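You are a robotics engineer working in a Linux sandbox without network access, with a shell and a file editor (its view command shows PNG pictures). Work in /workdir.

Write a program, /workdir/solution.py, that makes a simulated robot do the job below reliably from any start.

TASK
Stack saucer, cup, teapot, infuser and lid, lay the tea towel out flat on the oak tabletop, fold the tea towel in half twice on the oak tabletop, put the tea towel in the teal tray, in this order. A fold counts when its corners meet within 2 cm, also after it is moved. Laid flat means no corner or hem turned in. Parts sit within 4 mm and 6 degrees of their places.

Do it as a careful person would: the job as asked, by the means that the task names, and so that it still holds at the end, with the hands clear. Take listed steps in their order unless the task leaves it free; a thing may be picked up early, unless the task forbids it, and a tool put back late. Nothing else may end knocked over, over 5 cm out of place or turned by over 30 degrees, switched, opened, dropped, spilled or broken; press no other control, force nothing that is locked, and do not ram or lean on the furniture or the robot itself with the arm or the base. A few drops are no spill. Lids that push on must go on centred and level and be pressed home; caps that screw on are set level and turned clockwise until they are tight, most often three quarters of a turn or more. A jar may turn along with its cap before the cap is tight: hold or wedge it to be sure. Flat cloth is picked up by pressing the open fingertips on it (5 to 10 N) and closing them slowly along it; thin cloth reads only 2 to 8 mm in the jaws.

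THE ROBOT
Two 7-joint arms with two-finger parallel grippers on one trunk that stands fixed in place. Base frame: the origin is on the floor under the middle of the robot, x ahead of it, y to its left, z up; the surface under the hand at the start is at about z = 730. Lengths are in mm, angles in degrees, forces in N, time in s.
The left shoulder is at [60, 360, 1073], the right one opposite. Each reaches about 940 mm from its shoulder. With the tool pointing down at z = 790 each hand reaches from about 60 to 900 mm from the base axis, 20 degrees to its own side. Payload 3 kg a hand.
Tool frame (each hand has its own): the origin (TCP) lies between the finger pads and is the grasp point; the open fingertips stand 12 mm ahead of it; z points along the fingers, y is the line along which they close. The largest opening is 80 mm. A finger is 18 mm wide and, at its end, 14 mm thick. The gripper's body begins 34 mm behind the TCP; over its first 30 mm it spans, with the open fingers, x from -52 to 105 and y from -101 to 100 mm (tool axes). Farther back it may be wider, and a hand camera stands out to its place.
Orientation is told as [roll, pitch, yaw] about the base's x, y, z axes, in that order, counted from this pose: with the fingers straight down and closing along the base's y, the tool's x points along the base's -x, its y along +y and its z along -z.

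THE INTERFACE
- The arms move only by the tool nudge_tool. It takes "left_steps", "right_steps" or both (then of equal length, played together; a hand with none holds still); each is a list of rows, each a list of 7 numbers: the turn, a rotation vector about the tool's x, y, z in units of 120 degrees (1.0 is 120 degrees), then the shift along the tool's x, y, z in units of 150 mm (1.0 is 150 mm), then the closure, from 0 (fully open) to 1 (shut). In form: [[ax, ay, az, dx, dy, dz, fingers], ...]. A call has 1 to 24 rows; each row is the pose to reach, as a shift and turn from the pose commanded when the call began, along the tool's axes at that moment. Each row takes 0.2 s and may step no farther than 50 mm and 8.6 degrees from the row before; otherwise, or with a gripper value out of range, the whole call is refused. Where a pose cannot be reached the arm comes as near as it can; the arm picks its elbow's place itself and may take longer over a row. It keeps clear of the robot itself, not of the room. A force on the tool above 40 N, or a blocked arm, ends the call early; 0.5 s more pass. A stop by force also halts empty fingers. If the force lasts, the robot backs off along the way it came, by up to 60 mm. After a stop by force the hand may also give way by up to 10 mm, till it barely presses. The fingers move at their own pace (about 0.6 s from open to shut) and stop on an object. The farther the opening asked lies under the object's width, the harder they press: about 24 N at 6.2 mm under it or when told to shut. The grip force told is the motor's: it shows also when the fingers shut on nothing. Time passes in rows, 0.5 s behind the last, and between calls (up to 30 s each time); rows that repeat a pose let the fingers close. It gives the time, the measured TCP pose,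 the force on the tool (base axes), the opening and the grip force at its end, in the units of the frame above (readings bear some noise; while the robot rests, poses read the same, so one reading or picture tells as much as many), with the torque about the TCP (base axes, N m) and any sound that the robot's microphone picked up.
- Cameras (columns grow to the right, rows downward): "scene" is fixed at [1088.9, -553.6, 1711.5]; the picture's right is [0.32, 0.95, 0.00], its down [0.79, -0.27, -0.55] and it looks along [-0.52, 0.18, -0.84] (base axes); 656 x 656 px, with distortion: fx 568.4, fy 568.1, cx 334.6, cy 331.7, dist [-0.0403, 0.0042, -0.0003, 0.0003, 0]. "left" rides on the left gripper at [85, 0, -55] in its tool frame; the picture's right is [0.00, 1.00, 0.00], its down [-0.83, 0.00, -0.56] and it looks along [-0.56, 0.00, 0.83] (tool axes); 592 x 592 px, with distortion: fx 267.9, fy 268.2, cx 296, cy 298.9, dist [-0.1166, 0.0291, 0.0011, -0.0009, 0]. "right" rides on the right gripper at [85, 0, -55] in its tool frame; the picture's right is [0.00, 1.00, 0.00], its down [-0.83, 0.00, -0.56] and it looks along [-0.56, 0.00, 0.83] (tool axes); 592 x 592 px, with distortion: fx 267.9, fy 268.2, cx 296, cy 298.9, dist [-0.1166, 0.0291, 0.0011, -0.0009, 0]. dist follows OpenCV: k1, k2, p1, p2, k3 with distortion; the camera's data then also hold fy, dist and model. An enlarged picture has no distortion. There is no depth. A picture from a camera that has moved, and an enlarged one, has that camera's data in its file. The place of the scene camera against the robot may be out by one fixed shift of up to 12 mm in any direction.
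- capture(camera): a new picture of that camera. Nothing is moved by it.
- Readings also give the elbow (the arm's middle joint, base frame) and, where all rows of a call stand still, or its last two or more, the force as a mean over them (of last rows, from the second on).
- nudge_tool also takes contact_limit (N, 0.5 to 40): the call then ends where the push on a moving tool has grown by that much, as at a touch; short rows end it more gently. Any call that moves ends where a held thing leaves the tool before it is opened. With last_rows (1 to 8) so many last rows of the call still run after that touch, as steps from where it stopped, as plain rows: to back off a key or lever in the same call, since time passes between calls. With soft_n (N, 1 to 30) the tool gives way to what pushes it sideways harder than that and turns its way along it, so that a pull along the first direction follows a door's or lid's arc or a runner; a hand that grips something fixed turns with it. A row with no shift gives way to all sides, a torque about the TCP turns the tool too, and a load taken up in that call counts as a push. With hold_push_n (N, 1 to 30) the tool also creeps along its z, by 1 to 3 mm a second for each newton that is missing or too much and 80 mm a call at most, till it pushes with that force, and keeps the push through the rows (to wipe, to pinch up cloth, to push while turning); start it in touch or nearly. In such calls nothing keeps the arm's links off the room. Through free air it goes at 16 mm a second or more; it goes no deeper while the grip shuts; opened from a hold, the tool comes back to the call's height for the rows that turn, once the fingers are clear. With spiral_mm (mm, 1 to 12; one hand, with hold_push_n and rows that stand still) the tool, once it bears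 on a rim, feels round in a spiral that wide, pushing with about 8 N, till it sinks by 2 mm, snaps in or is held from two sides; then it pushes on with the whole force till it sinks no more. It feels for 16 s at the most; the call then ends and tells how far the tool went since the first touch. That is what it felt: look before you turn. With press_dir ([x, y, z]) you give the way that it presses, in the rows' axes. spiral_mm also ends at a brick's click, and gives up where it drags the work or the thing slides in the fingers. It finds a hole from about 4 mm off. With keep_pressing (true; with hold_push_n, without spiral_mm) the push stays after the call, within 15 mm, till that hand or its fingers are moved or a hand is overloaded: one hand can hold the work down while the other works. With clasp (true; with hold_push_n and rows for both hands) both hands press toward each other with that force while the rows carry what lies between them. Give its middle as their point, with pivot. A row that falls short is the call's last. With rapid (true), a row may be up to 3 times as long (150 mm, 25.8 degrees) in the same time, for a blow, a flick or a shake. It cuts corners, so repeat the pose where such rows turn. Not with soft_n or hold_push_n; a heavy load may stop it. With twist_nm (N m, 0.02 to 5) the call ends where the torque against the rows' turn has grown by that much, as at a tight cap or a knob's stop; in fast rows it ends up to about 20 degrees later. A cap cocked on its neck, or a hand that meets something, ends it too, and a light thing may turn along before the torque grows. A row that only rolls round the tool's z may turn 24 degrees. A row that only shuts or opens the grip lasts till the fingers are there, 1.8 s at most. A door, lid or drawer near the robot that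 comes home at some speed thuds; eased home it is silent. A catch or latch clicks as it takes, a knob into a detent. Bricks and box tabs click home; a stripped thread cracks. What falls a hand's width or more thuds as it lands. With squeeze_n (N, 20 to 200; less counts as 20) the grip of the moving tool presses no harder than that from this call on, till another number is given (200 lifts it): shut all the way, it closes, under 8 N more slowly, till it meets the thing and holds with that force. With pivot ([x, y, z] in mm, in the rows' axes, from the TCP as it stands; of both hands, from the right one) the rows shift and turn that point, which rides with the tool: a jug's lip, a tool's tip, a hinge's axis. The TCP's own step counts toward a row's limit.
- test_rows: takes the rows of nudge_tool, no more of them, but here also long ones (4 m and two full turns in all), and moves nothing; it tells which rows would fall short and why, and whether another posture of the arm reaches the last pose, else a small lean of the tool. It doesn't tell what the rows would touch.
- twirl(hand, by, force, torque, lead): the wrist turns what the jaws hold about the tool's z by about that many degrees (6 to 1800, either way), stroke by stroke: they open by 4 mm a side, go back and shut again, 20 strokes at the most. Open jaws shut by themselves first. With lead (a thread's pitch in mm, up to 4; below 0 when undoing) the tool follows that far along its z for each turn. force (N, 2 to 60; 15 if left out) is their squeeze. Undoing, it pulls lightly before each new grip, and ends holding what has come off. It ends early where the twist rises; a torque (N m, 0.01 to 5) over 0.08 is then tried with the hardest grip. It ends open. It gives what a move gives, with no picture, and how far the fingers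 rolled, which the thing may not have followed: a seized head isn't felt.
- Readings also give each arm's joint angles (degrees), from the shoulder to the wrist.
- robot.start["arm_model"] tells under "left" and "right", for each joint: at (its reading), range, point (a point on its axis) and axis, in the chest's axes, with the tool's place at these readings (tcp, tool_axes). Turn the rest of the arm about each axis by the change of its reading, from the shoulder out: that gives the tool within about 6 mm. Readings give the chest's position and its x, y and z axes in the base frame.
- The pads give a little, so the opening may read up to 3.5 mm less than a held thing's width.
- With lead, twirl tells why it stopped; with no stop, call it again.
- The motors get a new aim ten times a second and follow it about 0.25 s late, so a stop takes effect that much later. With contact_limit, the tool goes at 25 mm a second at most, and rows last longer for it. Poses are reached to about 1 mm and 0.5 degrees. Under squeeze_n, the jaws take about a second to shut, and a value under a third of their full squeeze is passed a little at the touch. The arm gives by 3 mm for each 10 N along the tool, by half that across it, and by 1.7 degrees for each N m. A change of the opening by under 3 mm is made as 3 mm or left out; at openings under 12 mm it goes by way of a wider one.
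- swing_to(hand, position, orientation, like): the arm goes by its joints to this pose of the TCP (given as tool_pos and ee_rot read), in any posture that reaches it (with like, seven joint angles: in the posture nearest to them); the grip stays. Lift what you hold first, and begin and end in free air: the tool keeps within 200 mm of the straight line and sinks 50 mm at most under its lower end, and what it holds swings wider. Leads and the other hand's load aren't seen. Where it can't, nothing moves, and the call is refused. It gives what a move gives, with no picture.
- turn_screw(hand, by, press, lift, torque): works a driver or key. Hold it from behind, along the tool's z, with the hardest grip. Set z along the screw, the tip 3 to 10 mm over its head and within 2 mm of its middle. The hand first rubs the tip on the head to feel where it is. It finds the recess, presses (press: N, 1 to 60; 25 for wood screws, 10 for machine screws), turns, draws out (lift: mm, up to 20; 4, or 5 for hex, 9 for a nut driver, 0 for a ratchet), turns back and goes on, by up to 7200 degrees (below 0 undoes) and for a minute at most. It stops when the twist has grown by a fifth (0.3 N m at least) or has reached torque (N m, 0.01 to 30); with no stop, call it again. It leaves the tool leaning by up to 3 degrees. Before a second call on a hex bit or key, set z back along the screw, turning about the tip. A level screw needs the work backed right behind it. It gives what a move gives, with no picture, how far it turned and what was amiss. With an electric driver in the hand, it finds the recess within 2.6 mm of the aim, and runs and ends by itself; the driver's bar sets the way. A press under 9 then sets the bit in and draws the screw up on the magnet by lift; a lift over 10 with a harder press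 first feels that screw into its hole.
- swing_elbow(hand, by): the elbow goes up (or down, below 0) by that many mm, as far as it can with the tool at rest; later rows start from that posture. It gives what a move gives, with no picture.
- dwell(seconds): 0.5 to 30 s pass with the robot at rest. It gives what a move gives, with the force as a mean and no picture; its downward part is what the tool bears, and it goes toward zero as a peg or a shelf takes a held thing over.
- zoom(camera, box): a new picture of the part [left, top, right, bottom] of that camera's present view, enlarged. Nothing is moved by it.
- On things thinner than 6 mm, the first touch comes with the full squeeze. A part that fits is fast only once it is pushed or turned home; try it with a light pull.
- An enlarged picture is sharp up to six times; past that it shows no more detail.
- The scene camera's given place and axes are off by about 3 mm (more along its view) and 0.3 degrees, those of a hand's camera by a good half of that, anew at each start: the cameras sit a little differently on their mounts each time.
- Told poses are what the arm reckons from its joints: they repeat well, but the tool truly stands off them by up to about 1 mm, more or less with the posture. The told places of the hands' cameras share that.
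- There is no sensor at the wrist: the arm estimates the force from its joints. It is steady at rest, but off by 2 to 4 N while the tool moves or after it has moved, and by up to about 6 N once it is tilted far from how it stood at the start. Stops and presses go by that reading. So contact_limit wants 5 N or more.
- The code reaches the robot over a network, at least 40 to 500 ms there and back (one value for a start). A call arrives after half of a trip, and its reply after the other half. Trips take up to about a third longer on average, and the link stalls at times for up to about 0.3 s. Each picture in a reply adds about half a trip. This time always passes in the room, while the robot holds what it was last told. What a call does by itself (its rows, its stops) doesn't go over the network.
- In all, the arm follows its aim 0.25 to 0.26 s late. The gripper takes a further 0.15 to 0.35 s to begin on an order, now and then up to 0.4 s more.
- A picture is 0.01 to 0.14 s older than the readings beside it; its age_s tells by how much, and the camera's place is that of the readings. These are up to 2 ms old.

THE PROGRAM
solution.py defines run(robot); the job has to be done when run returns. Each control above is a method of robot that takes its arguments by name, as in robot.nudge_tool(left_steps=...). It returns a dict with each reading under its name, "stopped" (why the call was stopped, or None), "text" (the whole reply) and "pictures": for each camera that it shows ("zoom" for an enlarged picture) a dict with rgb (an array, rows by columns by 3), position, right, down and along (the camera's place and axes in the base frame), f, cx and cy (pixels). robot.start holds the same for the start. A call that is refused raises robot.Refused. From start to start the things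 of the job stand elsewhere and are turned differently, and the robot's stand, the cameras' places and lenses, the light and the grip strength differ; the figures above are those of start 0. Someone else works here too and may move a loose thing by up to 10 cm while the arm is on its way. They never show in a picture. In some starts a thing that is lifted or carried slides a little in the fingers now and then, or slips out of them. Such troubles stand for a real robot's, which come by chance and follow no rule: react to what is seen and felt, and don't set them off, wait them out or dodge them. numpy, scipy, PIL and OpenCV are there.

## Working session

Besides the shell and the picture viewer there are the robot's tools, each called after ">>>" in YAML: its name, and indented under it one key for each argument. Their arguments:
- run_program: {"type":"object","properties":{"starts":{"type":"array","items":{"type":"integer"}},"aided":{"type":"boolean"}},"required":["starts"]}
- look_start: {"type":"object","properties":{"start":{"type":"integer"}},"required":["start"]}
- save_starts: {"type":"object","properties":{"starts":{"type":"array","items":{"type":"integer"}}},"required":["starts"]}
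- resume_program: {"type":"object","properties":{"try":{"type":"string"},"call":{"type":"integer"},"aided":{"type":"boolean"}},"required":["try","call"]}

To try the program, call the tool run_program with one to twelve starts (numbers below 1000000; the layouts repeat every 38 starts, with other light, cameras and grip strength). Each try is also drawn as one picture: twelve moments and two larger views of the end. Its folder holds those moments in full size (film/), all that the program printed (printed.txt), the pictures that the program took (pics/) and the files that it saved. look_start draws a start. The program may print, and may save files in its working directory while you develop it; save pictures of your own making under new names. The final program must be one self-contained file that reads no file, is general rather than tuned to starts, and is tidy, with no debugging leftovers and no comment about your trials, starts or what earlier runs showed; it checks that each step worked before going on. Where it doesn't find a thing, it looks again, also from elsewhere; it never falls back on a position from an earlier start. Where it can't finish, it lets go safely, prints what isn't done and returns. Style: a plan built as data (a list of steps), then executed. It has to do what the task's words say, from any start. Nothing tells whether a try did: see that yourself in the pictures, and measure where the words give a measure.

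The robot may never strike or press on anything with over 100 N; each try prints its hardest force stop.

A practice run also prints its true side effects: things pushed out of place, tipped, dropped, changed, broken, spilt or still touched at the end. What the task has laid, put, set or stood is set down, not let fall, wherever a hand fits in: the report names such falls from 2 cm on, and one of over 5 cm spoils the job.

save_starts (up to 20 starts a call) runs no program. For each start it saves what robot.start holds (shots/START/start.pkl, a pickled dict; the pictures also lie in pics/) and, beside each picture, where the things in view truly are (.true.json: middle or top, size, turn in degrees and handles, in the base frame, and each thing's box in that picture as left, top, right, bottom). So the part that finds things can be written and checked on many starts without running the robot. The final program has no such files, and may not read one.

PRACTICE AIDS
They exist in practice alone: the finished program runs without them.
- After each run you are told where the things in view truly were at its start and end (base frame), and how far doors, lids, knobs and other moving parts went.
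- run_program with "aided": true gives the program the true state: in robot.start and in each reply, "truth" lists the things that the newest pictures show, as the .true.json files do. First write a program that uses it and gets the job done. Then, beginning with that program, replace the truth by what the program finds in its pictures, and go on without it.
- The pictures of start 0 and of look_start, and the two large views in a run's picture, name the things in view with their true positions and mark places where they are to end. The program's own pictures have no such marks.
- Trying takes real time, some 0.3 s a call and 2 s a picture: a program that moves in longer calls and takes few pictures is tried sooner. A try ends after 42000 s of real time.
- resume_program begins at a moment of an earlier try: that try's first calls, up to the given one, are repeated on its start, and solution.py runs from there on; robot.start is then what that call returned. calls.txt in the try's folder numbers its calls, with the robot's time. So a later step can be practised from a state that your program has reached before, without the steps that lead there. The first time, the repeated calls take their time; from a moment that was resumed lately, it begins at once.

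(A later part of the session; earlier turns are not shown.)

```bash
cd /workdir; sed -n 78,112p dev/cloth.py; cat dev/stack.py dev/poses.py
```

```text
                sides[axis, (sign + 1) // 2] = np.median(out)
                slopes.append((np.polyfit(along, out, 1)[0] * (1 if axis else -1), half[1 - axis] ** 2))
            slope = np.average(np.array(slopes)[:, 0], weights=np.array(slopes)[:, 1])
            frame = Frame(frame.at(*sides.mean(1)), frame.angle + np.degrees(np.arctan(slope)))
        return frame, sides[:, 1] - sides[:, 0]

    def edges_across(self, frame, u, band=25.0):
        """Where the rim lies on both sides of a frame's u axis, near this place along it."""
        local = frame.local(self.rim)
        near = local[np.abs(local[:, 0] - u) < band, 1]
        if not (np.any(near < 0) and np.any(near > 0)):
            raise Failed("the towel has lost its shape")
        return np.array([np.median(near[near < 0]), np.median(near[near > 0])])

    def dents(self, frame, size):
        """How far the rim stays from each corner of a rectangle, and its deepest dent anywhere."""
        corners = frame.at(size[0] / 2 * np.array([-1, -1, 1, 1]), size[1] / 2 * np.array([-1, 1, -1, 1]), 2.0)
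        return norm(self.rim - corners[:, None]).min(1), -frame.outside(size / 2, self.rim).min()


def see_towel(job, closely=False):
    """The outline of the towel on the table. Closely takes two looks from right above it."""
    views = []
    for place in (job.towel, job.table.at(-120.0, -150.0), job.table.at(-120.0, 120.0), job.table.at(100.0, 0.0)):
        if closely and not views:
            hand = job.hover(place, 360.0)
            views.append(job.capture(hand))
            job.turn_half_round(hand)
            views.append(job.capture(hand))
        else:
            views.append(job.look(place, 430.0))
        try:
            outline = Outline(views, job.table)
        except Failed:
            continue


# ---------------------------------------------------------------- stacking

HOVER = 95.0


def sight_part(job, hand, part, guess):
    """The part's placing from where the hand is, or None if it isn't near the guess."""
    view = job.rig.zoom(hand, guess.at(part.height * 0.7), part.radius + 28.0)
    placing, match = fit_part(view, part, guess, 10.0)
    marks = mark_match([view], [surfaces(view)], part, placing.foot, placing.axis, on_ground=False)
    note('sight', part, placing, match, marks)
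    if match < 0.33 or marks < 0.65 or placing.tilt() > 25.0:
        return None
    if part.limbs:
        placing.handle += wrap(handle_heading([view], part, placing) - placing.handle,
                               180.0 if part is TEAPOT else 360.0)
    return placing


def measure(job, hand, part, last=None):
    """The mean of two looks at a part from opposite sides, or None if it isn't near where it was."""
    guess = job.placings[part]
    job.hover(guess.at(part.height), HOVER, [hand], last)
    if hand not in job.rig.cast:
        job.capture(hand)
    first = sight_part(job, hand, part, guess)
    if first is None:
        return None
    job.turn_half_round(hand)
    guess = Placing(first.at(part.height) - guess.axis * part.height, guess.axis, first.handle)
    second = sight_part(job, hand, part, guess)
    if second is None or norm((first.at(part.height) - second.at(part.height))[:2]) > 12.0:
        return None
    placing = Placing((first.foot + second.foot) / 2, unit(first.axis + second.axis), (first.handle + second.handle) / 2)
    note('measure', part, placing)
    return placing


def find_again(job, part):
    """Searches round a part's last place, then over the whole table."""
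    places = [job.placings[part].foot] + [job.table.at(u, v) for u, v in ((-60, 260), (-60, 0), (100, 200), (-60, -260))]
    taken = [(neighbour, placing.foot) for neighbour, placing in job.placings.items() if neighbour is not part]
    views = []
    for place in places:
        views.append(job.look(at_height(place, TABLE_Z), 330.0))
        found = search_parts(views, [part], job.table, taken)
        if found:
            job.placings[part] = found[part]
            if part.limbs:
                found[part].handle = handle_heading(views, part, found[part])
            return
    raise Failed("the %s was not found" % part.name)


def floor_under(job, p):
    """The height of the tabletop or of the tea tray's floor at a point."""
    on_tray = np.all(np.abs(job.tea_tray.local(p)[:2]) < TEA_TRAY_HALF)
    return TABLE_Z + TRAY_FLOOR * on_tray


def inspect(job, hand, part, last=None):
    """Measures a part from close by, following it if it has been moved. Heights are taken from what it stands on."""
    for _ in range(3):
        placing = measure(job, hand, part, last)
        if placing:
            middle, base = placing.at(part.height * 0.8), job.under.get(part)
            floor = job.placings[base].foot[2] + base.seat if base else floor_under(job, middle)
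            if placing.tilt() < 2.5:
                placing.foot, placing.axis = middle - UP * part.height * 0.8, UP
            if abs(placing.foot[2] - floor) < 8.0:
                placing.foot[2] = floor + 0.6 * part.radius * norm(placing.axis[:2])
            job.placings[part] = placing
            return placing
        find_again(job, part)
    raise Failed("the %s could not be measured" % part.name)


def grasp_pose(part, placing, yaw, side, lean):
    """The tool's pose on a part; side tells on which side of the tool the part's axis lies."""
    radius, height, inward = part.grip
    across = bearing(yaw + 90.0) * side
    axes = turn(np.cross(across, UP), inward) @ tool_axes(yaw, lean)
    return placing.foot + tipped(placing.axis) @ (UP * height - across * radius), tipped(placing.axis) @ axes


def seat_of(job, base):
    """The placing that the next part has when it sits on the base."""
    placing = job.placings[base]
    return Placing(placing.at(base.height * 0.8) + UP * (base.seat - base.height * 0.8), UP, placing.handle)


def plan_transfer(job, part, seat, spins, hands=HANDS):
    """Chooses hand, grasp and one of the turns for taking a part to a placing."""
    source = job.placings[part]
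    posts, end_posts = job.posts(skip=[part]), job.posts(skip=PARTS[:PARTS.index(part) + 1])
    grasps = [(yaw, 1.0) for yaw in np.arange(0.0, 360.0, 15.0)]
    if part is CUP:
        grasps = [(source.handle + way - 90.0 * side, side) for way in (0.0, 90.0, -90.0) for side in (1.0, -1.0)]
    options = []
    for hand, (yaw, side), lean in product(hands, grasps, (0.0, 10.0, -10.0, 20.0, -20.0, -30.0)):
        p, axes = grasp_pose(part, source, yaw, side, lean)
        cost = job.pose_cost(hand, p, axes, part.jaws[0], posts) + strain(hand, at_height(p, seat.foot[2] + 90.0), axes)
        cost += abs(lean) * (3.0 if part is TEAPOT else 1.0) + job.turn_cost(hand, p, axes)
        cost += norm(job.rig.aim[hand][0] - p) / 50.0
        for spin in spins if cost < IMPOSSIBLE else ():
            q, final = grasp_pose(part, seat, yaw + spin, side, lean)
            roll = abs(wrist_roll(hand, q, yaw + spin) - wrist_roll(hand, p, yaw))
            total = cost + job.pose_cost(hand, q, final, part.jaws[0], end_posts) + roll / 20.0
            options.append((total + strain(hand, q + UP * 70.0, final), hand, yaw, side, lean, spin))
    if not options or min(options)[0] >= IMPOSSIBLE:
        raise Failed("no hand can take the %s to its place" % part.name)
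    note('plan', part, min(options))
    return min(options)[1:]


def holds(rig, hand, part):
    return abs(rig.width(hand) - part.jaws[1]) < 3.5


def let_go(job, hand, gap, rise=70.0):
    rig = job.rig
    p, axes = rig.aim[hand]
    rig.move(hand, (None, None, gap))
    rig.move(hand, (p + UP * 30.0,), (p + UP * rise,), step=30.0)


def pick(job, hand, part, p, axes):
    """Closes the hand on a part at a pose. Gives how far the tool stands from that pose, in its own axes."""
    rig, gap, wanted = job.rig, part.jaws[0], p
    job.park(other(hand))
    above = p + job.placings[part].axis * 20.0
    job.go({hand: (above + UP * 30.0, axes, gap)})
    clear = rig.move(hand, (above,), (), step=15.0, contact_limit=8.0)
    if clear and part is TEAPOT:
        rig.move(hand, (p - UP * 7.0,), step=8.0, contact_limit=5.0)
        wanted = p = at_height(p, rig.pose(hand)[0][2] + 2.0)
    if clear and rig.move(hand, (p,), step=8.0, contact_limit=8.0):
        rig.move(hand, (None, None, 0.0))
    if not holds(rig, hand, part):
        let_go(job, hand, gap)
        raise Failed("the %s was not gripped" % part.name)
    return axes.T @ (rig.pose(hand)[0] - wanted) * [1.0, 0.0, 1.0]


def carry(job, hand, part, p, axes):
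    """Takes the held part to a pose of the tool, no higher than needed."""
    rig = job.rig
    here, now = rig.aim[hand]
    posts = job.posts(skip=[part])
    track = np.linspace(here, p, 12)[:, None, :2]
    near = np.linalg.norm(track - posts[:, :2], axis=-1).min(0) < posts[:, 2] + part.grip[0] + 90.0
    z = max(p[2], here[2] + 25.0, posts[near, 3].max(initial=0.0) + part.grip[1] + 15.0)
    across = rig.route(hand, (at_height(here, z), now), (at_height(p, z), axes))
    rig.move(hand, (here + UP * 12.0,), (at_height(here, z),), *across, (p,), (), step=28.0, swing=6.0)
    if not holds(rig, hand, part):
        job.under.pop(part, None)
        job.placings[part] = Placing(at_height(rig.pose(hand)[0], TABLE_Z), UP)
        let_go(job, hand, part.jaws[0])
        find_again(job, part)
        raise Failed("the %s slipped out of the fingers" % part.name)


def lower(job, hand, p, axes, beyond):
    """Lowers the held part until it bears on something. Gives the height left to the pose, or None without a touch."""
    rig = job.rig
    rig.move(hand, (at_height(p, rig.aim[hand][0][2]), axes), ())
    if rig.move(hand, (p - UP * beyond,), step=5.0, contact_limit=6.0):
        return None
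    return rig.pose(hand)[0][2] - p[2]


def put_down(job, hand, part, spot, p, axes):
    """Stands the held part on a free spot, for which the tool has this pose."""
    carry(job, hand, part, p + UP * 25.0, axes)
    lower(job, hand, p, axes, 10.0)
    job.under.pop(part, None)
    job.placings[part] = spot
    let_go(job, hand, part.jaws[0])


def take_off(job, part):
    """Takes a part off the stack and back to where it came from."""
    spot = job.homes[part]
    spins = [wrap(spot.handle - job.placings[part].handle)] if part.limbs else (-45.0, 0.0, 45.0)
    hand, yaw, side, lean, spin = plan_transfer(job, part, spot, spins)
    pick(job, hand, part, *grasp_pose(part, job.placings[part], yaw, side, lean))
    put_down(job, hand, part, spot, *grasp_pose(part, spot, yaw + spin, side, lean))


def plan_stacking(job, part, base, hands=HANDS):
    """Chooses hand, grasp and turn for putting a part on its base. Handles end up along the table's depth."""
    handle, spins = job.placings[part].handle, np.arange(-90.0, 91.0, 45.0)
    if part.limbs:
        spins = [wrap(job.table.angle + way - handle) for way in (0.0, 180.0)]
    if part is TEAPOT:
        spins = [wrap(job.placings[base].handle - handle)]
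    return plan_transfer(job, part, seat_of(job, base), spins, hands)


def stack(job, part, base):
    """Puts a part on its base and checks how it sits."""
    if part in job.under:
        take_off(job, part)
    hand = plan_stacking(job, part, base)[0]
    inspect(job, hand, base)
    source = inspect(job, hand, part, plan_stacking(job, part, base, [hand])[1])
    hand, yaw, side, lean, spin = plan_stacking(job, part, base, [hand])
    grasp = grasp_pose(part, source, yaw, side, lean)
    offset = pick(job, hand, part, *grasp)
    seat = seat_of(job, base)
    p, axes = grasp_pose(part, seat, yaw + spin, side, lean)
    p = p + axes @ offset
    carry(job, hand, part, p + UP * (base.height - base.seat + 12.0), axes)
    left = lower(job, hand, p, axes, 4.0)
    note('down', part, left, job.capture(hand))
    if left is None or left > 7.0:
        put_down(job, hand, part, source, *grasp)
        raise Failed("the %s did not go into the %s" % (part.name, base.name))
    job.homes[part], job.under[part] = source, base
    job.placings[part] = Placing(seat.foot.copy(), UP, source.handle + spin)
    let_go(job, hand, part.jaws[0])
    placing = inspect(job, hand, part)
    off = placing.at(part.height * 0.8) - seat.at(part.height * 0.8)
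    note('seated', part, off, placing.tilt())
    if placing.tilt() > 3.0 or norm(off[:2]) > 2.8 or abs(off[2]) > 6.0:
        raise Failed("the %s does not sit on the %s" % (part.name, base.name))
POSES = {0: ([561.0, -400.0], 0.0, [493.0, -701.0], -2.0), 1: ([711.0, -50.0], 0.0, [643.0, -353.0], -1.0), 2: ([644.0, 78.0], 45.0, [783.0, -198.0], 47.0), 3: ([611.0, -50.0], 0.0, [537.0, -345.0], -3.0), 4: ([611.0, -400.0], 0.0, [490.0, -695.0], -5.0), 5: ([611.0, -400.0], 0.0, [543.0, -700.0], 1.0), 6: ([611.0, -50.0], 0.0, [524.0, -345.0], 5.0), 7: ([661.0, 0.0], 0.0, [622.0, -304.0], -3.0), 8: ([561.0, -400.0], 0.0, [475.0, -712.0], 0.0), 9: ([680.0, 43.0], 45.0, [825.0, -234.0], 46.0), 10: ([644.0, 149.0], 45.0, [824.0, -87.0], 46.0), 11: ([711.0, -50.0], 0.0, [607.0, -350.0], 1.0), 12: ([680.0, 114.0], 45.0, [817.0, -166.0], 43.0), 13: ([680.0, 43.0], 45.0, [823.0, -226.0], 47.0), 14: ([680.0, 43.0], 45.0, [812.0, -248.0], 42.0), 15: ([611.0, -50.0], 0.0, [533.0, -353.0], -3.0), 16: ([611.0, -50.0], 0.0, [519.0, -351.0], 0.0), 17: ([661.0, 0.0], 0.0, [623.0, -301.0], -2.0), 18: ([680.0, 43.0], 45.0, [851.0, -217.0], 45.0), 19: ([611.0, -50.0], 0.0, [524.0, -347.0], -5.0), 20: ([680.0, 114.0], 45.0, [836.0, -144.0], 42.0), 21: ([611.0, -50.0], 0.0, [521.0, -358.0], -2.0), 22: ([680.0, 43.0], 45.0, [845.0, -197.0], 46.0), 23: ([680.0, 43.0], 45.0, [839.0, -238.0], 45.0), 24: ([680.0, 43.0], 45.0, [853.0, -209.0], 47.0), 25: ([611.0, -50.0], 0.0, [498.0, -354.0], -1.0), 26: ([511.0, -50.0], 0.0, [436.0, -351.0], 0.0), 27: ([511.0, -50.0], 0.0, [438.0, -351.0], 1.0), 28: ([661.0, 0.0], 0.0, [580.0, -306.0], -3.0), 29: ([644.0, 78.0], 45.0, [803.0, -178.0], 40.0), 30: ([680.0, 43.0], 45.0, [847.0, -207.0], 40.0), 31: ([680.0, 43.0], 45.0, [829.0, -221.0], 45.0), 32: ([511.0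, -350.0], 0.0, [416.0, -652.0], 4.0), 33: ([661.0, 0.0], 0.0, [557.0, -295.0], -6.0), 34: ([644.0, 78.0], 45.0, [787.0, -205.0], 49.0), 35: ([611.0, -50.0], 0.0, [560.0, -340.0], -3.0), 36: ([680.0, 43.0], 45.0, [845.0, -198.0], 46.0), 37: ([680.0, 43.0], 45.0, [828.0, -227.0], 40.0)}

def setup(job):
    c, a, b, ba = POSES[START % 38]; job.table = tb = Frame((*c, 0), a)
    job.tray = Frame((*b, 0), ba) if b else Frame(tb.at(-80, -300), a)
    job.tea_tray = Frame(tb.at(-71, 278), tb.angle); z = 4.
    for p in PARTS: job.placings[p] = Placing(tb.at(-176, 230, z), UP, tb.angle); z += p.seat
    job.placings[SAUCER] = Placing(tb.at(-176, 230, 4.), UP); job.towel = tb.at(-80, -20)
    job.placings[Part('other', 110., 72., 0, (), ())] = Placing(tb.at(0, 290, 4.), UP)
def true_outline(job):
    C = np.array(truth(job.rig, 'tea towel')['own_corners'], float); o = Outline.__new__(Outline)
    if np.cross(C[1] - C[0], C[2] - C[1])[2] < 0: C = C[::-1]
    o.rim = np.vstack([np.linspace(C[i], C[(i + 1) % 4], int(norm(C[i] - C[(i + 1) % 4]) / 2), endpoint=False) for i in range(4)]); o.middle = C.mean(0)
    return o
def miss(job, what, angle=None):
    C = np.array(truth(job.rig, 'tea towel')['own_corners'], float)
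    if angle is None: angle = job.table.angle if job.crease is None else job.crease
    L = Frame(C.mean(0), angle).local(C); f = lambda v: str(np.round(v).astype(int).tolist()).replace(' ', '')
    D = [norm(C[i] - C[j]) for i, j in ((0, 3), (1, 2), (0, 1), (3, 2), (0, 2), (1, 3))]
    log('   > MISS', what, f(L), 'f1', f(D[:2]), 'max', int(max(D)), 'w', [job.rig.width(h) for h in HANDS if job.holds(h)], 't', job.rig.reading['time_s'])
```

```bash
cd /workdir; for s in 457 463; do echo == $s; grep -n "STEP fold the tea towel in half again" -A 34 runs/062_start$s/log.txt | cut -c1-330 | head -60; done
```

```text
== 457
365:   > STEP fold the tea towel in half again 508.80
366-   > within 39.42 39.42
367-   > ends ([-96.9, -60.0, 0.0] [-255.9, -61.6, 0.0]) TRUE[[-81,-198,1],[-82,78,1],[-82,78,5],[-78,-198,5]] 0.51
368-   > reach 0 38.75 ((l [-96.9, -60.0] -179.42 10.00) (r [-255.9, -61.6] 0.58 10.00))
369-#276 nudge_tool L[21] [663.8, 167.2, 876.1] [-6.2, -4.3, -121.9] F[-1.8, 0.5, 1.2] w54.0/0 R[21] [476.7, -111.1, 876.7] [1.8, -7.4, -14.7] F[-0.6, 0.0, 2.3] w53.5/0 t=515.1 real=15 
370-#277 nudge_tool L[8] [616.0, -111.3, 806.6] [0.2, -10.0, -179.3] F[0.4, -0.5, -0.5] w54.0/0 R[8] [456.8, -112.7, 805.0] [-0.1, -10.2, 0.9] F[-0.2, -0.4, 0.9] w53.5/0 t=517.7 real=8 
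371-#278 nudge_tool L[3] [616.0, -111.3, 750.6] [0.2, -10.0, -179.2] F[-0.2, 0.7, 0.0] w54.0/0 R[3] [457.6, -113.2, 749.2] [-0.1, -10.2, 0.9] F[0.1, 0.1, -0.4] w53.5/0 t=519.1 real=11 
372-#279 nudge_tool L[14] [617.4, -112.0, 746.1] [0.4, -9.5, -179.3] F[-1.01, 1.24, 8.09] w19.7/2 R[14] [457.7, -112.5, 745.9] [0.0, -10.2, 0.9] F[-0.24, -0.87, 8.34] w19.1/1 t=523.1 real=86 
373-#280 nudge_tool L[2] [616.6, -111.3, 747.2] [0.4, -9.7, -179.4] F[-0.4, 0.3, 0.3] w18.9/0 R[2] [457.0, -113.4, 747.8] [-0.2, -10.1, 0.9] F[0.9, 1.0, 1.6] w18.9/0 t=524.3 real=27 
374-#281 nudge_tool L[1] [616.7, -111.3, 747.3] [0.4, -9.7, -179.4] F[-0.48, 0.32, 0.3] w18.9/0 R[1] [457.1, -113.2, 748.1] [-0.1, -10.2, 0.9] F[0.95, 0.98, 1.59] w18.9/0 t=525.3 real=19 
375-#282 nudge_tool L[4] [616.6, -111.3, 747.5] [0.4, -9.7, -179.3] F[-0.51, 0.28, 0.22] w7.6/7 R[4] [457.1, -113.3, 748.1] [-0.1, -10.2, 0.9] F[0.97, 1.01, 1.57] w5.7/3 t=528.1 real=60 
376-   > pinch ((7.60 6.60) (5.70 2.80)) TRUE[[-80,-183,1],[-80,61,1],[-80,60,5],[-77,-183,5]] 0.46
377-   > MISS pinch2 [[1,122,1],[0,-122,1],[0,-121,5],[-2,122,5]] f1 [5,4] max 244 w [7.6, 5.7] t 528.1
378-   > choose lay the fold down 63.85 24.70 ((l [82.0, 68.0, 35.0] -75) (r [124.0, -85.0, 35.0] 105))
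379-#284 nudge_tool L[5] [616.6, -111.8, 890.3] [-0.1, -7.8, -179.2] F[-0.9, 1.0, 0.5] w7.6/6 R[5] [456.6, -113.2, 890.1] [-0.1, -7.7, 1.0] F[0.6, 1.1, 0.7] w5.7/3 t=530.8 real=42 
380-   > convey TRUE[[-81,-74,23],[-79,-59,21],[-79,-52,28],[-80,-78,28]] 0.06
381-   > MISS hang [[-3,-8,23],[2,6,21],[4,13,28],[-3,-12,28]] f1 [6,10] max 26 w [7.6, 5.7] t 530.8
382-#285 nudge_tool L[20] [525.5, -59.6, 881.7] [-0.2, -7.6, -85.2] F[0.7, 0.5, 0.7] w7.1/6 R[20] [538.7, -207.8, 880.8] [0.3, -7.4, 94.0] F[-1.2, 1.7, -0.7] w5.7/3 t=534.2 real=44 STOP stopped in row 13 (right hand): the held thing left the tool; the commanded pose is now the measured one
383-   > convey TRUE[[-173,11,13],[-188,14,12],[-195,14,19],[-168,12,21]] 0.07
384-   > FAILED fold the tea towel in half again the hands did not get through with the towel 534.20
385-   > STEP lay the tea towel out flat 534.20
386-   > choose hand the towel over 32.13 113.38 ((l [-179.0, 64.0, 630.0] -90) (r [-180.0, -185.0, 630.0] 88))
387-#287 nudge_tool L[15] [533.0, 14.2, 1360.3] [0.0, 0.1, -90.0] F[-0.7, -0.3, 0.7] w7.1/6 R[15] [533.3, -236.6, 1359.7] [-0.2, -0.1, 89.3] F[0.9, 1.6, -1.0] w4.6/0 t=538.7 real=70 
388-   > convey TRUE[[-138,93,502],[-147,108,502],[-192,132,517],[-138,92,506]] 0.1
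389-#288 nudge_tool R[1] [533.4, -236.4, 1359.5] [-0.2, -0.1, 89.3] F[0.95, 1.63, -1.0] w80.0/0 t=540.7 real=30 
390-#289 nudge_tool R[3] [534.0, -365.5, 1359.6] [-0.1, -0.1, 89.3] F[0.1, -0.4, 0.5] w80.0/0 t=542.9 real=31 
391-   > station left 0 4.92 [-120.0, -20.0, 345.0]
392-#291 nudge_tool L[11] [592.8, -71.6, 1530.8] [-9.2, -51.5, -27.3] F[-3.1, 0.0, -1.2] w6.9/6 t=546.5 real=54 
393-   > convey TRUE[[-137,40,684],[-142,36,682],[-177,20,693],[-135,37,683]] 0.1
394-#293 nudge_tool R[13] [631.5, -282.4, 1184.9] [-0.7, -84.9, 100.9] F[-1.0, -0.9, -2.7] w80.0/0 t=550.9 real=55 
395-#294 capture right real=6 
396-   > look LOW0[590,-7,1414] next+0
397-#295 nudge_tool R[4] [549.6, -281.4, 1185.2] [-0.5, -85.0, 79.0] F[-1.6, -1.3, -2.9] w80.0/0 t=553.0 real=23 
398-#296 capture right real=6 
399-   > look LOW0[591,-6,1414] next+0
== 463
314:   > STEP fold the tea towel in half again 389.50
315-   > within 34.34 34.34
316-   > ends ([-135.9, -63.4, 0.0] [17.9, -22.0, 0.0]) TRUE[[-187,64,1],[-119,-200,2],[-115,-196,1],[-185,73,1]] 0.52
317-   > reach 0 34.33 ((l [17.9, -22.0] -164.94 10.00) (r [-135.9, -63.4] 15.06 10.00))
318-#238 nudge_tool L[21] [683.9, 233.6, 876.8] [-6.3, -4.2, -111.4] F[-1.3, 0.0, -0.6] w54.1/0 R[21] [544.7, -60.5, 877.7] [2.0, -7.0, -0.3] F[-0.4, -0.1, 0.1] w53.8/0 t=395.0 real=13 
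319-#239 nudge_tool L[8] [680.4, -19.4, 807.2] [-0.3, -10.1, -163.8] F[-2.4, 0.9, -1.0] w54.1/0 R[8] [525.7, -67.8, 805.4] [0.2, -9.6, 14.5] F[-0.3, -0.2, 1.3] w53.8/0 t=397.5 real=8  left hand out of reach, approached as far as the arm can: row 7 (row 7: the arm would meet the other arm; short by 8.0 mm and 2.0 degrees)
320-#240 nudge_tool L[3] [680.2, -18.7, 751.8] [-0.2, -10.2, -163.7] F[-1.9, -0.5, -0.3] w54.1/0 R[3] [525.4, -67.4, 749.9] [0.2, -9.6, 14.5] F[1.0, -0.4, 1.5] w53.8/0 t=398.7 real=7 
321-#241 nudge_tool L[14] [681.8, -19.1, 744.3] [-0.1, -9.5, -163.6] F[-2.31, 1.62, 7.79] w18.2/1 R[14] [526.6, -66.6, 745.9] [0.1, -10.3, 14.6] F[0.26, -1.1, 7.74] w19.2/2 t=402.9 real=66 
322-#242 nudge_tool L[2] [680.7, -18.8, 745.2] [-0.2, -10.2, -163.6] F[-1.3, 0.5, -0.4] w18.2/0 R[2] [526.2, -67.8, 747.2] [0.0, -10.1, 14.7] F[0.7, -0.4, 0.1] w18.7/0 t=404.5 real=34 
323-#243 nudge_tool L[1] [680.7, -18.8, 745.3] [-0.2, -10.2, -163.6] F[-1.3, 0.44, -0.51] w20.0/0 R[1] [526.2, -67.8, 747.2] [0.0, -10.1, 14.7] F[0.66, -0.43, 0.15] w18.7/0 t=405.8 real=21 
324-#244 nudge_tool L[4] [680.2, -18.5, 745.7] [-0.2, -10.1, -163.6] F[-1.28, 0.21, 0.1] w4.9/7 R[4] [526.2, -67.8, 747.4] [0.0, -10.1, 14.7] F[0.73, -0.4, 0.12] w3.6/1 t=407.2 real=25 STOP stopped in row 4 (left hand): the held thing left the tool; the commanded pose is now the measured one
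325-   > pinch ((4.90 6.60) (3.60 1.00)) TRUE[[-174,48,2],[-117,-184,3],[-111,-186,2],[-175,69,1]] 0.46
326-   > MISS pinch2 [[0,115,2],[-5,-123,3],[0,-127,2],[5,135,1]] f1 [21,6] max 262 w [4.9, 3.6] t 407.2
327-   > choose lay the fold down 65.30 13.43 ((l [102.0, 69.0, 35.0] -76) (r [144.0, -86.0, 35.0] 101))
328-#245 test_rows  real=14  left hand would fall short: row 2, 3 (row 2: the arm would meet the other arm; short by 85.0 mm and 42.0 degrees; another posture of the arm reaches the last pose) right hand would fall short: row 1, 2 (row 1: the arm would meet the other arm; short by 137.0 mm and 3.0 degrees; no clear posture reach
329-   > choose lay the fold down 65.78 20.89 ((l [102.0, 89.0, 35.0] -76) (r [144.0, -66.0, 35.0] 101))
330-#246 test_rows  real=5  left hand would fall short: row 2, 3 (row 2: the arm would meet the other arm; short by 87.0 mm and 42.0 degrees; another posture of the arm reaches the last pose) right hand would fall short: row 1, 2 (row 1: the arm would meet the other arm; short by 137.0 mm and 3.0 degrees; no clear posture reache
331-   > choose lay the fold down 66.57 20.96 ((l [-265.0, 20.0, 35.0] -91) (r [-265.0, -140.0, 35.0] 86))
332-#247 test_rows  real=3  right hand would fall short: row 1, 2 (row 1: the arm would meet the other arm; short by 137.0 mm and 3.0 degrees; another posture of the arm reaches the last pose)
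333-   > choose lay the fold down 66.73 20.96 ((l [-265.0, 0.0, 35.0] -91) (r [-265.0, -160.0, 35.0] 86))
334-#248 test_rows  real=4  right hand would fall short: row 1, 2 (row 1: the arm would meet the other arm; short by 137.0 mm and 3.0 degrees; another posture of the arm reaches the last pose)
335-   > choose lay the fold down 66.85 22.34 ((l [122.0, 69.0, 35.0] -76) (r [164.0, -86.0, 35.0] 101))
336-#249 test_rows  real=4  left hand would fall short: row 2, 3 (row 2: the arm would meet the other arm; short by 76.0 mm and 42.0 degrees; another posture of the arm reaches the last pose) right hand would fall short: row 1, 2 (row 1: the arm would meet the other arm; short by 137.0 mm and 3.0 degrees; no clear posture reache
337-   > choose lay the fold down 67.24 22.24 ((l [122.0, 89.0, 35.0] -76) (r [164.0, -66.0, 35.0] 101))
338-#250 test_rows  real=5  left hand would fall short: row 2, 3 (row 2: the arm would meet the other arm; short by 79.0 mm and 42.0 degrees; another posture of the arm reaches the last pose) right hand would fall short: row 1, 2 (row 1: the arm would meet the other arm; short by 137.0 mm and 3.0 degrees; no clear posture reache
339-   > choose lay the fold down 67.79 25.43 ((l [122.0, 109.0, 35.0] -76) (r [164.0, -46.0, 35.0] 101))
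340-#251 test_rows  real=5  left hand would fall short: row 2 (row 2: the arm would meet the other arm; short by 82.0 mm and 41.0 degrees; another posture of the arm reaches the last pose) right hand would fall short: row 1, 2 (row 1: the arm would meet the other arm; short by 137.0 mm and 3.0 degrees; no clear posture reaches t
341-   > choose lay the fold down 71.87 34.22 ((l [38.0, 112.0, 35.0] -61) (r [119.0, -27.0, 35.0] 116))
342-#252 test_rows  real=4  left hand would fall short: row 2, 8 (row 2: the arm would meet the other arm; short by 100.0 mm and 51.0 degrees; another posture of the arm reaches the last pose) right hand would fall short: row 1, 2 (row 1: the arm would meet the other arm; short by 137.0 mm and 3.0 degrees; no clear posture reach
343-   > choose lay the fold down 74.24 4.95 
344-   > choose lay the fold down 79.62 15.72 ((l [104.0, 80.0, 35.0] -91) (r [105.0, -80.0, 35.0] 86))
345-#253 test_rows  real=4  left hand would fall short: row 2 (row 2: the arm would meet the other arm; short by 99.0 mm and 33.0 degrees; another posture of the arm reaches the last pose) right hand would fall short: row 1, 2 (row 1: the arm would meet the other arm; short by 137.0 mm and 3.0 degrees; no clear posture reaches t
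346-   > choose lay the fold down 109.67 13.64 ((l [124.0, 66.0, 35.0] -106) (r [82.0, -89.0, 35.0] 71))
347-#254 test_rows  real=3  left hand would fall short: row 2 (row 2: the arm would meet the other arm; short by 80.0 mm and 19.0 degrees; another posture of the arm reaches the last pose) right hand would fall short: row 1, 2 (row 1: the arm would meet the other arm; short by 137.0 mm and 3.0 degrees; no clear posture reaches t
348-   > choose lay the fold down 135.83 13.43 ((l [82.0, 69.0, 35.0] -76) (r [124.0, -86.0, 35.0] 101))
--
579:   > STEP fold the tea towel in half again 643.00
580-   > within 34.25 34.25
581-   > ends ([-136.8, -65.0, 0.0] [17.2, -22.7, 0.0]) TRUE[[-112,-197,5],[-184,67,1],[-190,65,3],[-119,-202,8]] 0.52
582-   > reach 0 34.51 ((l [17.2, -22.7] -164.65 10.00) (r [-136.8, -65.0] 15.35 10.00))
583-#413 nudge_tool L[21] [683.0, 233.3, 876.1] [-6.0, -4.6, -111.1] F[-0.9, 1.3, 1.7] w53.6/0 R[21] [544.0, -62.2, 876.8] [1.9, -7.2, 0.2] F[-0.2, -0.4, 0.0] w54.1/0 t=649.0 real=15 
584-#414 nudge_tool L[8] [679.6, -27.4, 806.2] [0.3, -10.2, -164.9] F[-1.3, 1.2, 0.1] w53.6/0 R[8] [525.4, -69.0, 805.3] [-0.2, -9.8, 15.1] F[0.8, -0.7, 0.3] w54.1/0 t=651.1 real=7 
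585-#415 nudge_tool L[3] [680.0, -27.0, 750.8] [0.3, -10.2, -164.8] F[-1.9, 1.1, 0.5] w53.6/0 R[3] [525.3, -69.1, 748.9] [-0.2, -9.8, 15.1] F[-0.5, -0.6, 0.6] w54.1/0 t=652.3 real=8 
586-#416 nudge_tool L[14] [681.6, -27.8, 746.1] [0.3, -10.1, -164.7] F[-2.75, 1.2, 8.36] w18.7/2 R[14] [526.7, -68.3, 745.9] [-0.1, -10.3, 15.2] F[-1.16, -0.52, 8.52] w19.0/2 t=658.1 real=102 
587-#417 nudge_tool L[2] [680.0, -27.3, 746.8] [0.3, -10.1, -164.8] F[-2.7, 1.4, 1.4] w18.2/0 R[2] [525.7, -69.4, 747.1] [-0.2, -10.1, 15.3] F[-1.2, 0.7, 0.3] w18.7/0 t=659.6 real=26 
588-#418 nudge_tool L[1] [679.9, -27.6, 746.9] [0.3, -10.1, -164.8] F[-2.65, 1.28, 1.25] w19.2/0 R[1] [525.7, -69.4, 747.2] [-0.2, -10.1, 15.3] F[-1.3, 0.72, 0.27] w18.7/0 t=660.4 real=13 
589-#419 nudge_tool L[4] [679.8, -27.5, 747.1] [0.2, -10.1, -164.8] F[-2.69, 1.23, 1.1] w5.7/3 R[4] [525.8, -69.4, 747.3] [-0.2, -10.1, 15.1] F[-1.28, 0.74, 0.24] w4.9/32 t=662.7 real=31 STOP stopped in row 4 (right hand): the held thing left the tool; the commanded pose is now the measured one
590-   > pinch ((5.70 2.70) (4.90 31.50)) TRUE[[-114,-183,5],[-182,49,1],[-186,47,3],[-120,-188,8]] 0.46
591-   > MISS pinch2 [[6,-120,5],[0,122,1],[-4,121,3],[-2,-123,8]] f1 [8,5] max 244 w [5.7, 4.9] t 662.7
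592-   > choose lay the fold down 64.37 11.81 ((l [102.0, 68.0, 35.0] -75) (r [144.0, -85.0, 35.0] 104))
593-#421 nudge_tool L[5] [679.8, -27.0, 889.6] [-0.2, -7.6, -164.6] F[-3.2, 1.6, 0.6] w5.7/2 R[5] [525.7, -69.7, 890.0] [0.1, -7.6, 15.0] F[0.7, 0.6, -0.7] w5.2/22 t=664.8 real=21 
594-   > convey TRUE[[-136,-90,28],[-146,-78,23],[-154,-66,29],[-144,-98,29]] 0.08
595-   > MISS hang [[7,-9,28],[0,5,23],[-4,19,29],[-3,-15,29]] f1 [11,16] max 33 w [5.7, 5.2] t 664.8
596-#422 nudge_tool L[18] [563.0, -1.7, 883.7] [0.0, -7.5, -106.4] F[-3.5, 0.9, -2.7] w5.5/3 R[18] [513.4, -144.2, 883.7] [0.0, -7.6, 70.6] F[-0.7, -0.4, -1.1] w4.9/20 t=667.0 real=35 STOP stopped in row 8 (left hand): the held thing left the tool; the commanded pose is now the measured one
597-   > convey TRUE[[-138,-153,20],[-154,-155,16],[-158,-161,23],[-136,-164,22]] 0.07
598-   > FAILED fold the tea towel in half again the hands did not get through with the towel 667.00
599-   > STEP lay the tea towel out flat 667.00
600-#423 nudge_tool L[1] [562.9, -2.1, 883.8] [0.0, -7.6, -106.4] F[-3.66, 1.13, -1.33] w79.8/0 t=668.5 real=19 
601-#424 nudge_tool L[4] [562.6, -1.7, 971.7] [0.0, -7.5, -106.4] F[-1.1, 1.7, -0.9] w79.8/0 t=669.9 real=14 
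602-#426 nudge_tool L[21] [284.8, 628.1, 1089.8] [0.0, -0.1, 50.0] F[-1.8, 1.7, -0.9] w79.8/0 t=674.8 real=64 
```

```bash
cd /workdir; grep -n "STEP put the infuser" -A 200 runs/062_start466/log.txt | grep ">" | cut -c1-250 | head -70
```

```text
89:   > STEP put the infuser in the teapot 133.20
90-   > plan infuser[true [320.0, 324.0, 758.0] y-45 t0] (47.87 right 255.00 1.00 0.00 -45.00)
96-   > sight teapot[true [358.0, 190.0, 817.0] y-134 t0] foot[358.7, 188.5, 781.3] tilt[0.5, 0.2] h226 0.64 0.97
99-   > sight teapot[true [358.0, 190.0, 817.0] y-134 t0] foot[356.4, 187.1, 780.4] tilt[0.1, 1.1] h226 0.62 0.96
100-   > measure teapot[true [358.0, 190.0, 817.0] y-134 t0] foot[357.6, 187.8, 780.9] tilt[0.3, 0.7] h226
101-   > plan infuser[true [320.0, 324.0, 758.0] y-45 t0] (22.43 right 255.00 1.00 0.00 -45.00)
105-   > sight infuser[true [320.0, 324.0, 758.0] y-45 t0] foot[321.2, 323.0, 731.7] tilt[-0.2, -0.3] h0 0.68 1.00
108-   > sight infuser[true [320.0, 324.0, 758.0] y-45 t0] foot[318.2, 321.6, 731.8] tilt[0.6, 0.7] h0 0.69 0.95
109-   > measure infuser[true [320.0, 324.0, 758.0] y-45 t0] foot[319.7, 322.3, 731.8] tilt[0.2, 0.2] h0
110-   > plan infuser[true [320.0, 324.0, 758.0] y-45 t0] (23.65 right 255.00 1.00 0.00 -45.00)
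119-   > down infuser[true [360.0, 190.0, 838.0] y-90 t0] 0.50 
124-   > sight infuser[true [360.0, 189.0, 837.0] y-90 t0] foot[359.6, 188.2, 811.2] tilt[-0.3, 0.0] h-45 0.55 1.00
127-   > sight infuser[true [360.0, 189.0, 837.0] y-90 t0] foot[362.0, 187.1, 810.4] tilt[-0.5, 0.0] h-45 0.58 1.00
128-   > measure infuser[true [360.0, 189.0, 837.0] y-90 t0] foot[360.8, 187.7, 810.8] tilt[-0.4, 0.0] h-45
129-   > seated infuser[true [360.0, 189.0, 837.0] y-90 t0] [2.7, -0.8, 0.0] 0.00
130-   > FAILED put the infuser in the teapot the infuser does not sit on the teapot 198.50
131:   > STEP put the infuser in the teapot 198.50
132-   > FAILED put the infuser in the teapot no hand can take the infuser to its place 198.50
133:   > STEP put the infuser in the teapot 198.50
134-   > FAILED put the infuser in the teapot no hand can take the infuser to its place 198.50
135:   > STEP put the infuser in the teapot 198.50
136-   > FAILED put the infuser in the teapot no hand can take the infuser to its place 198.50
```

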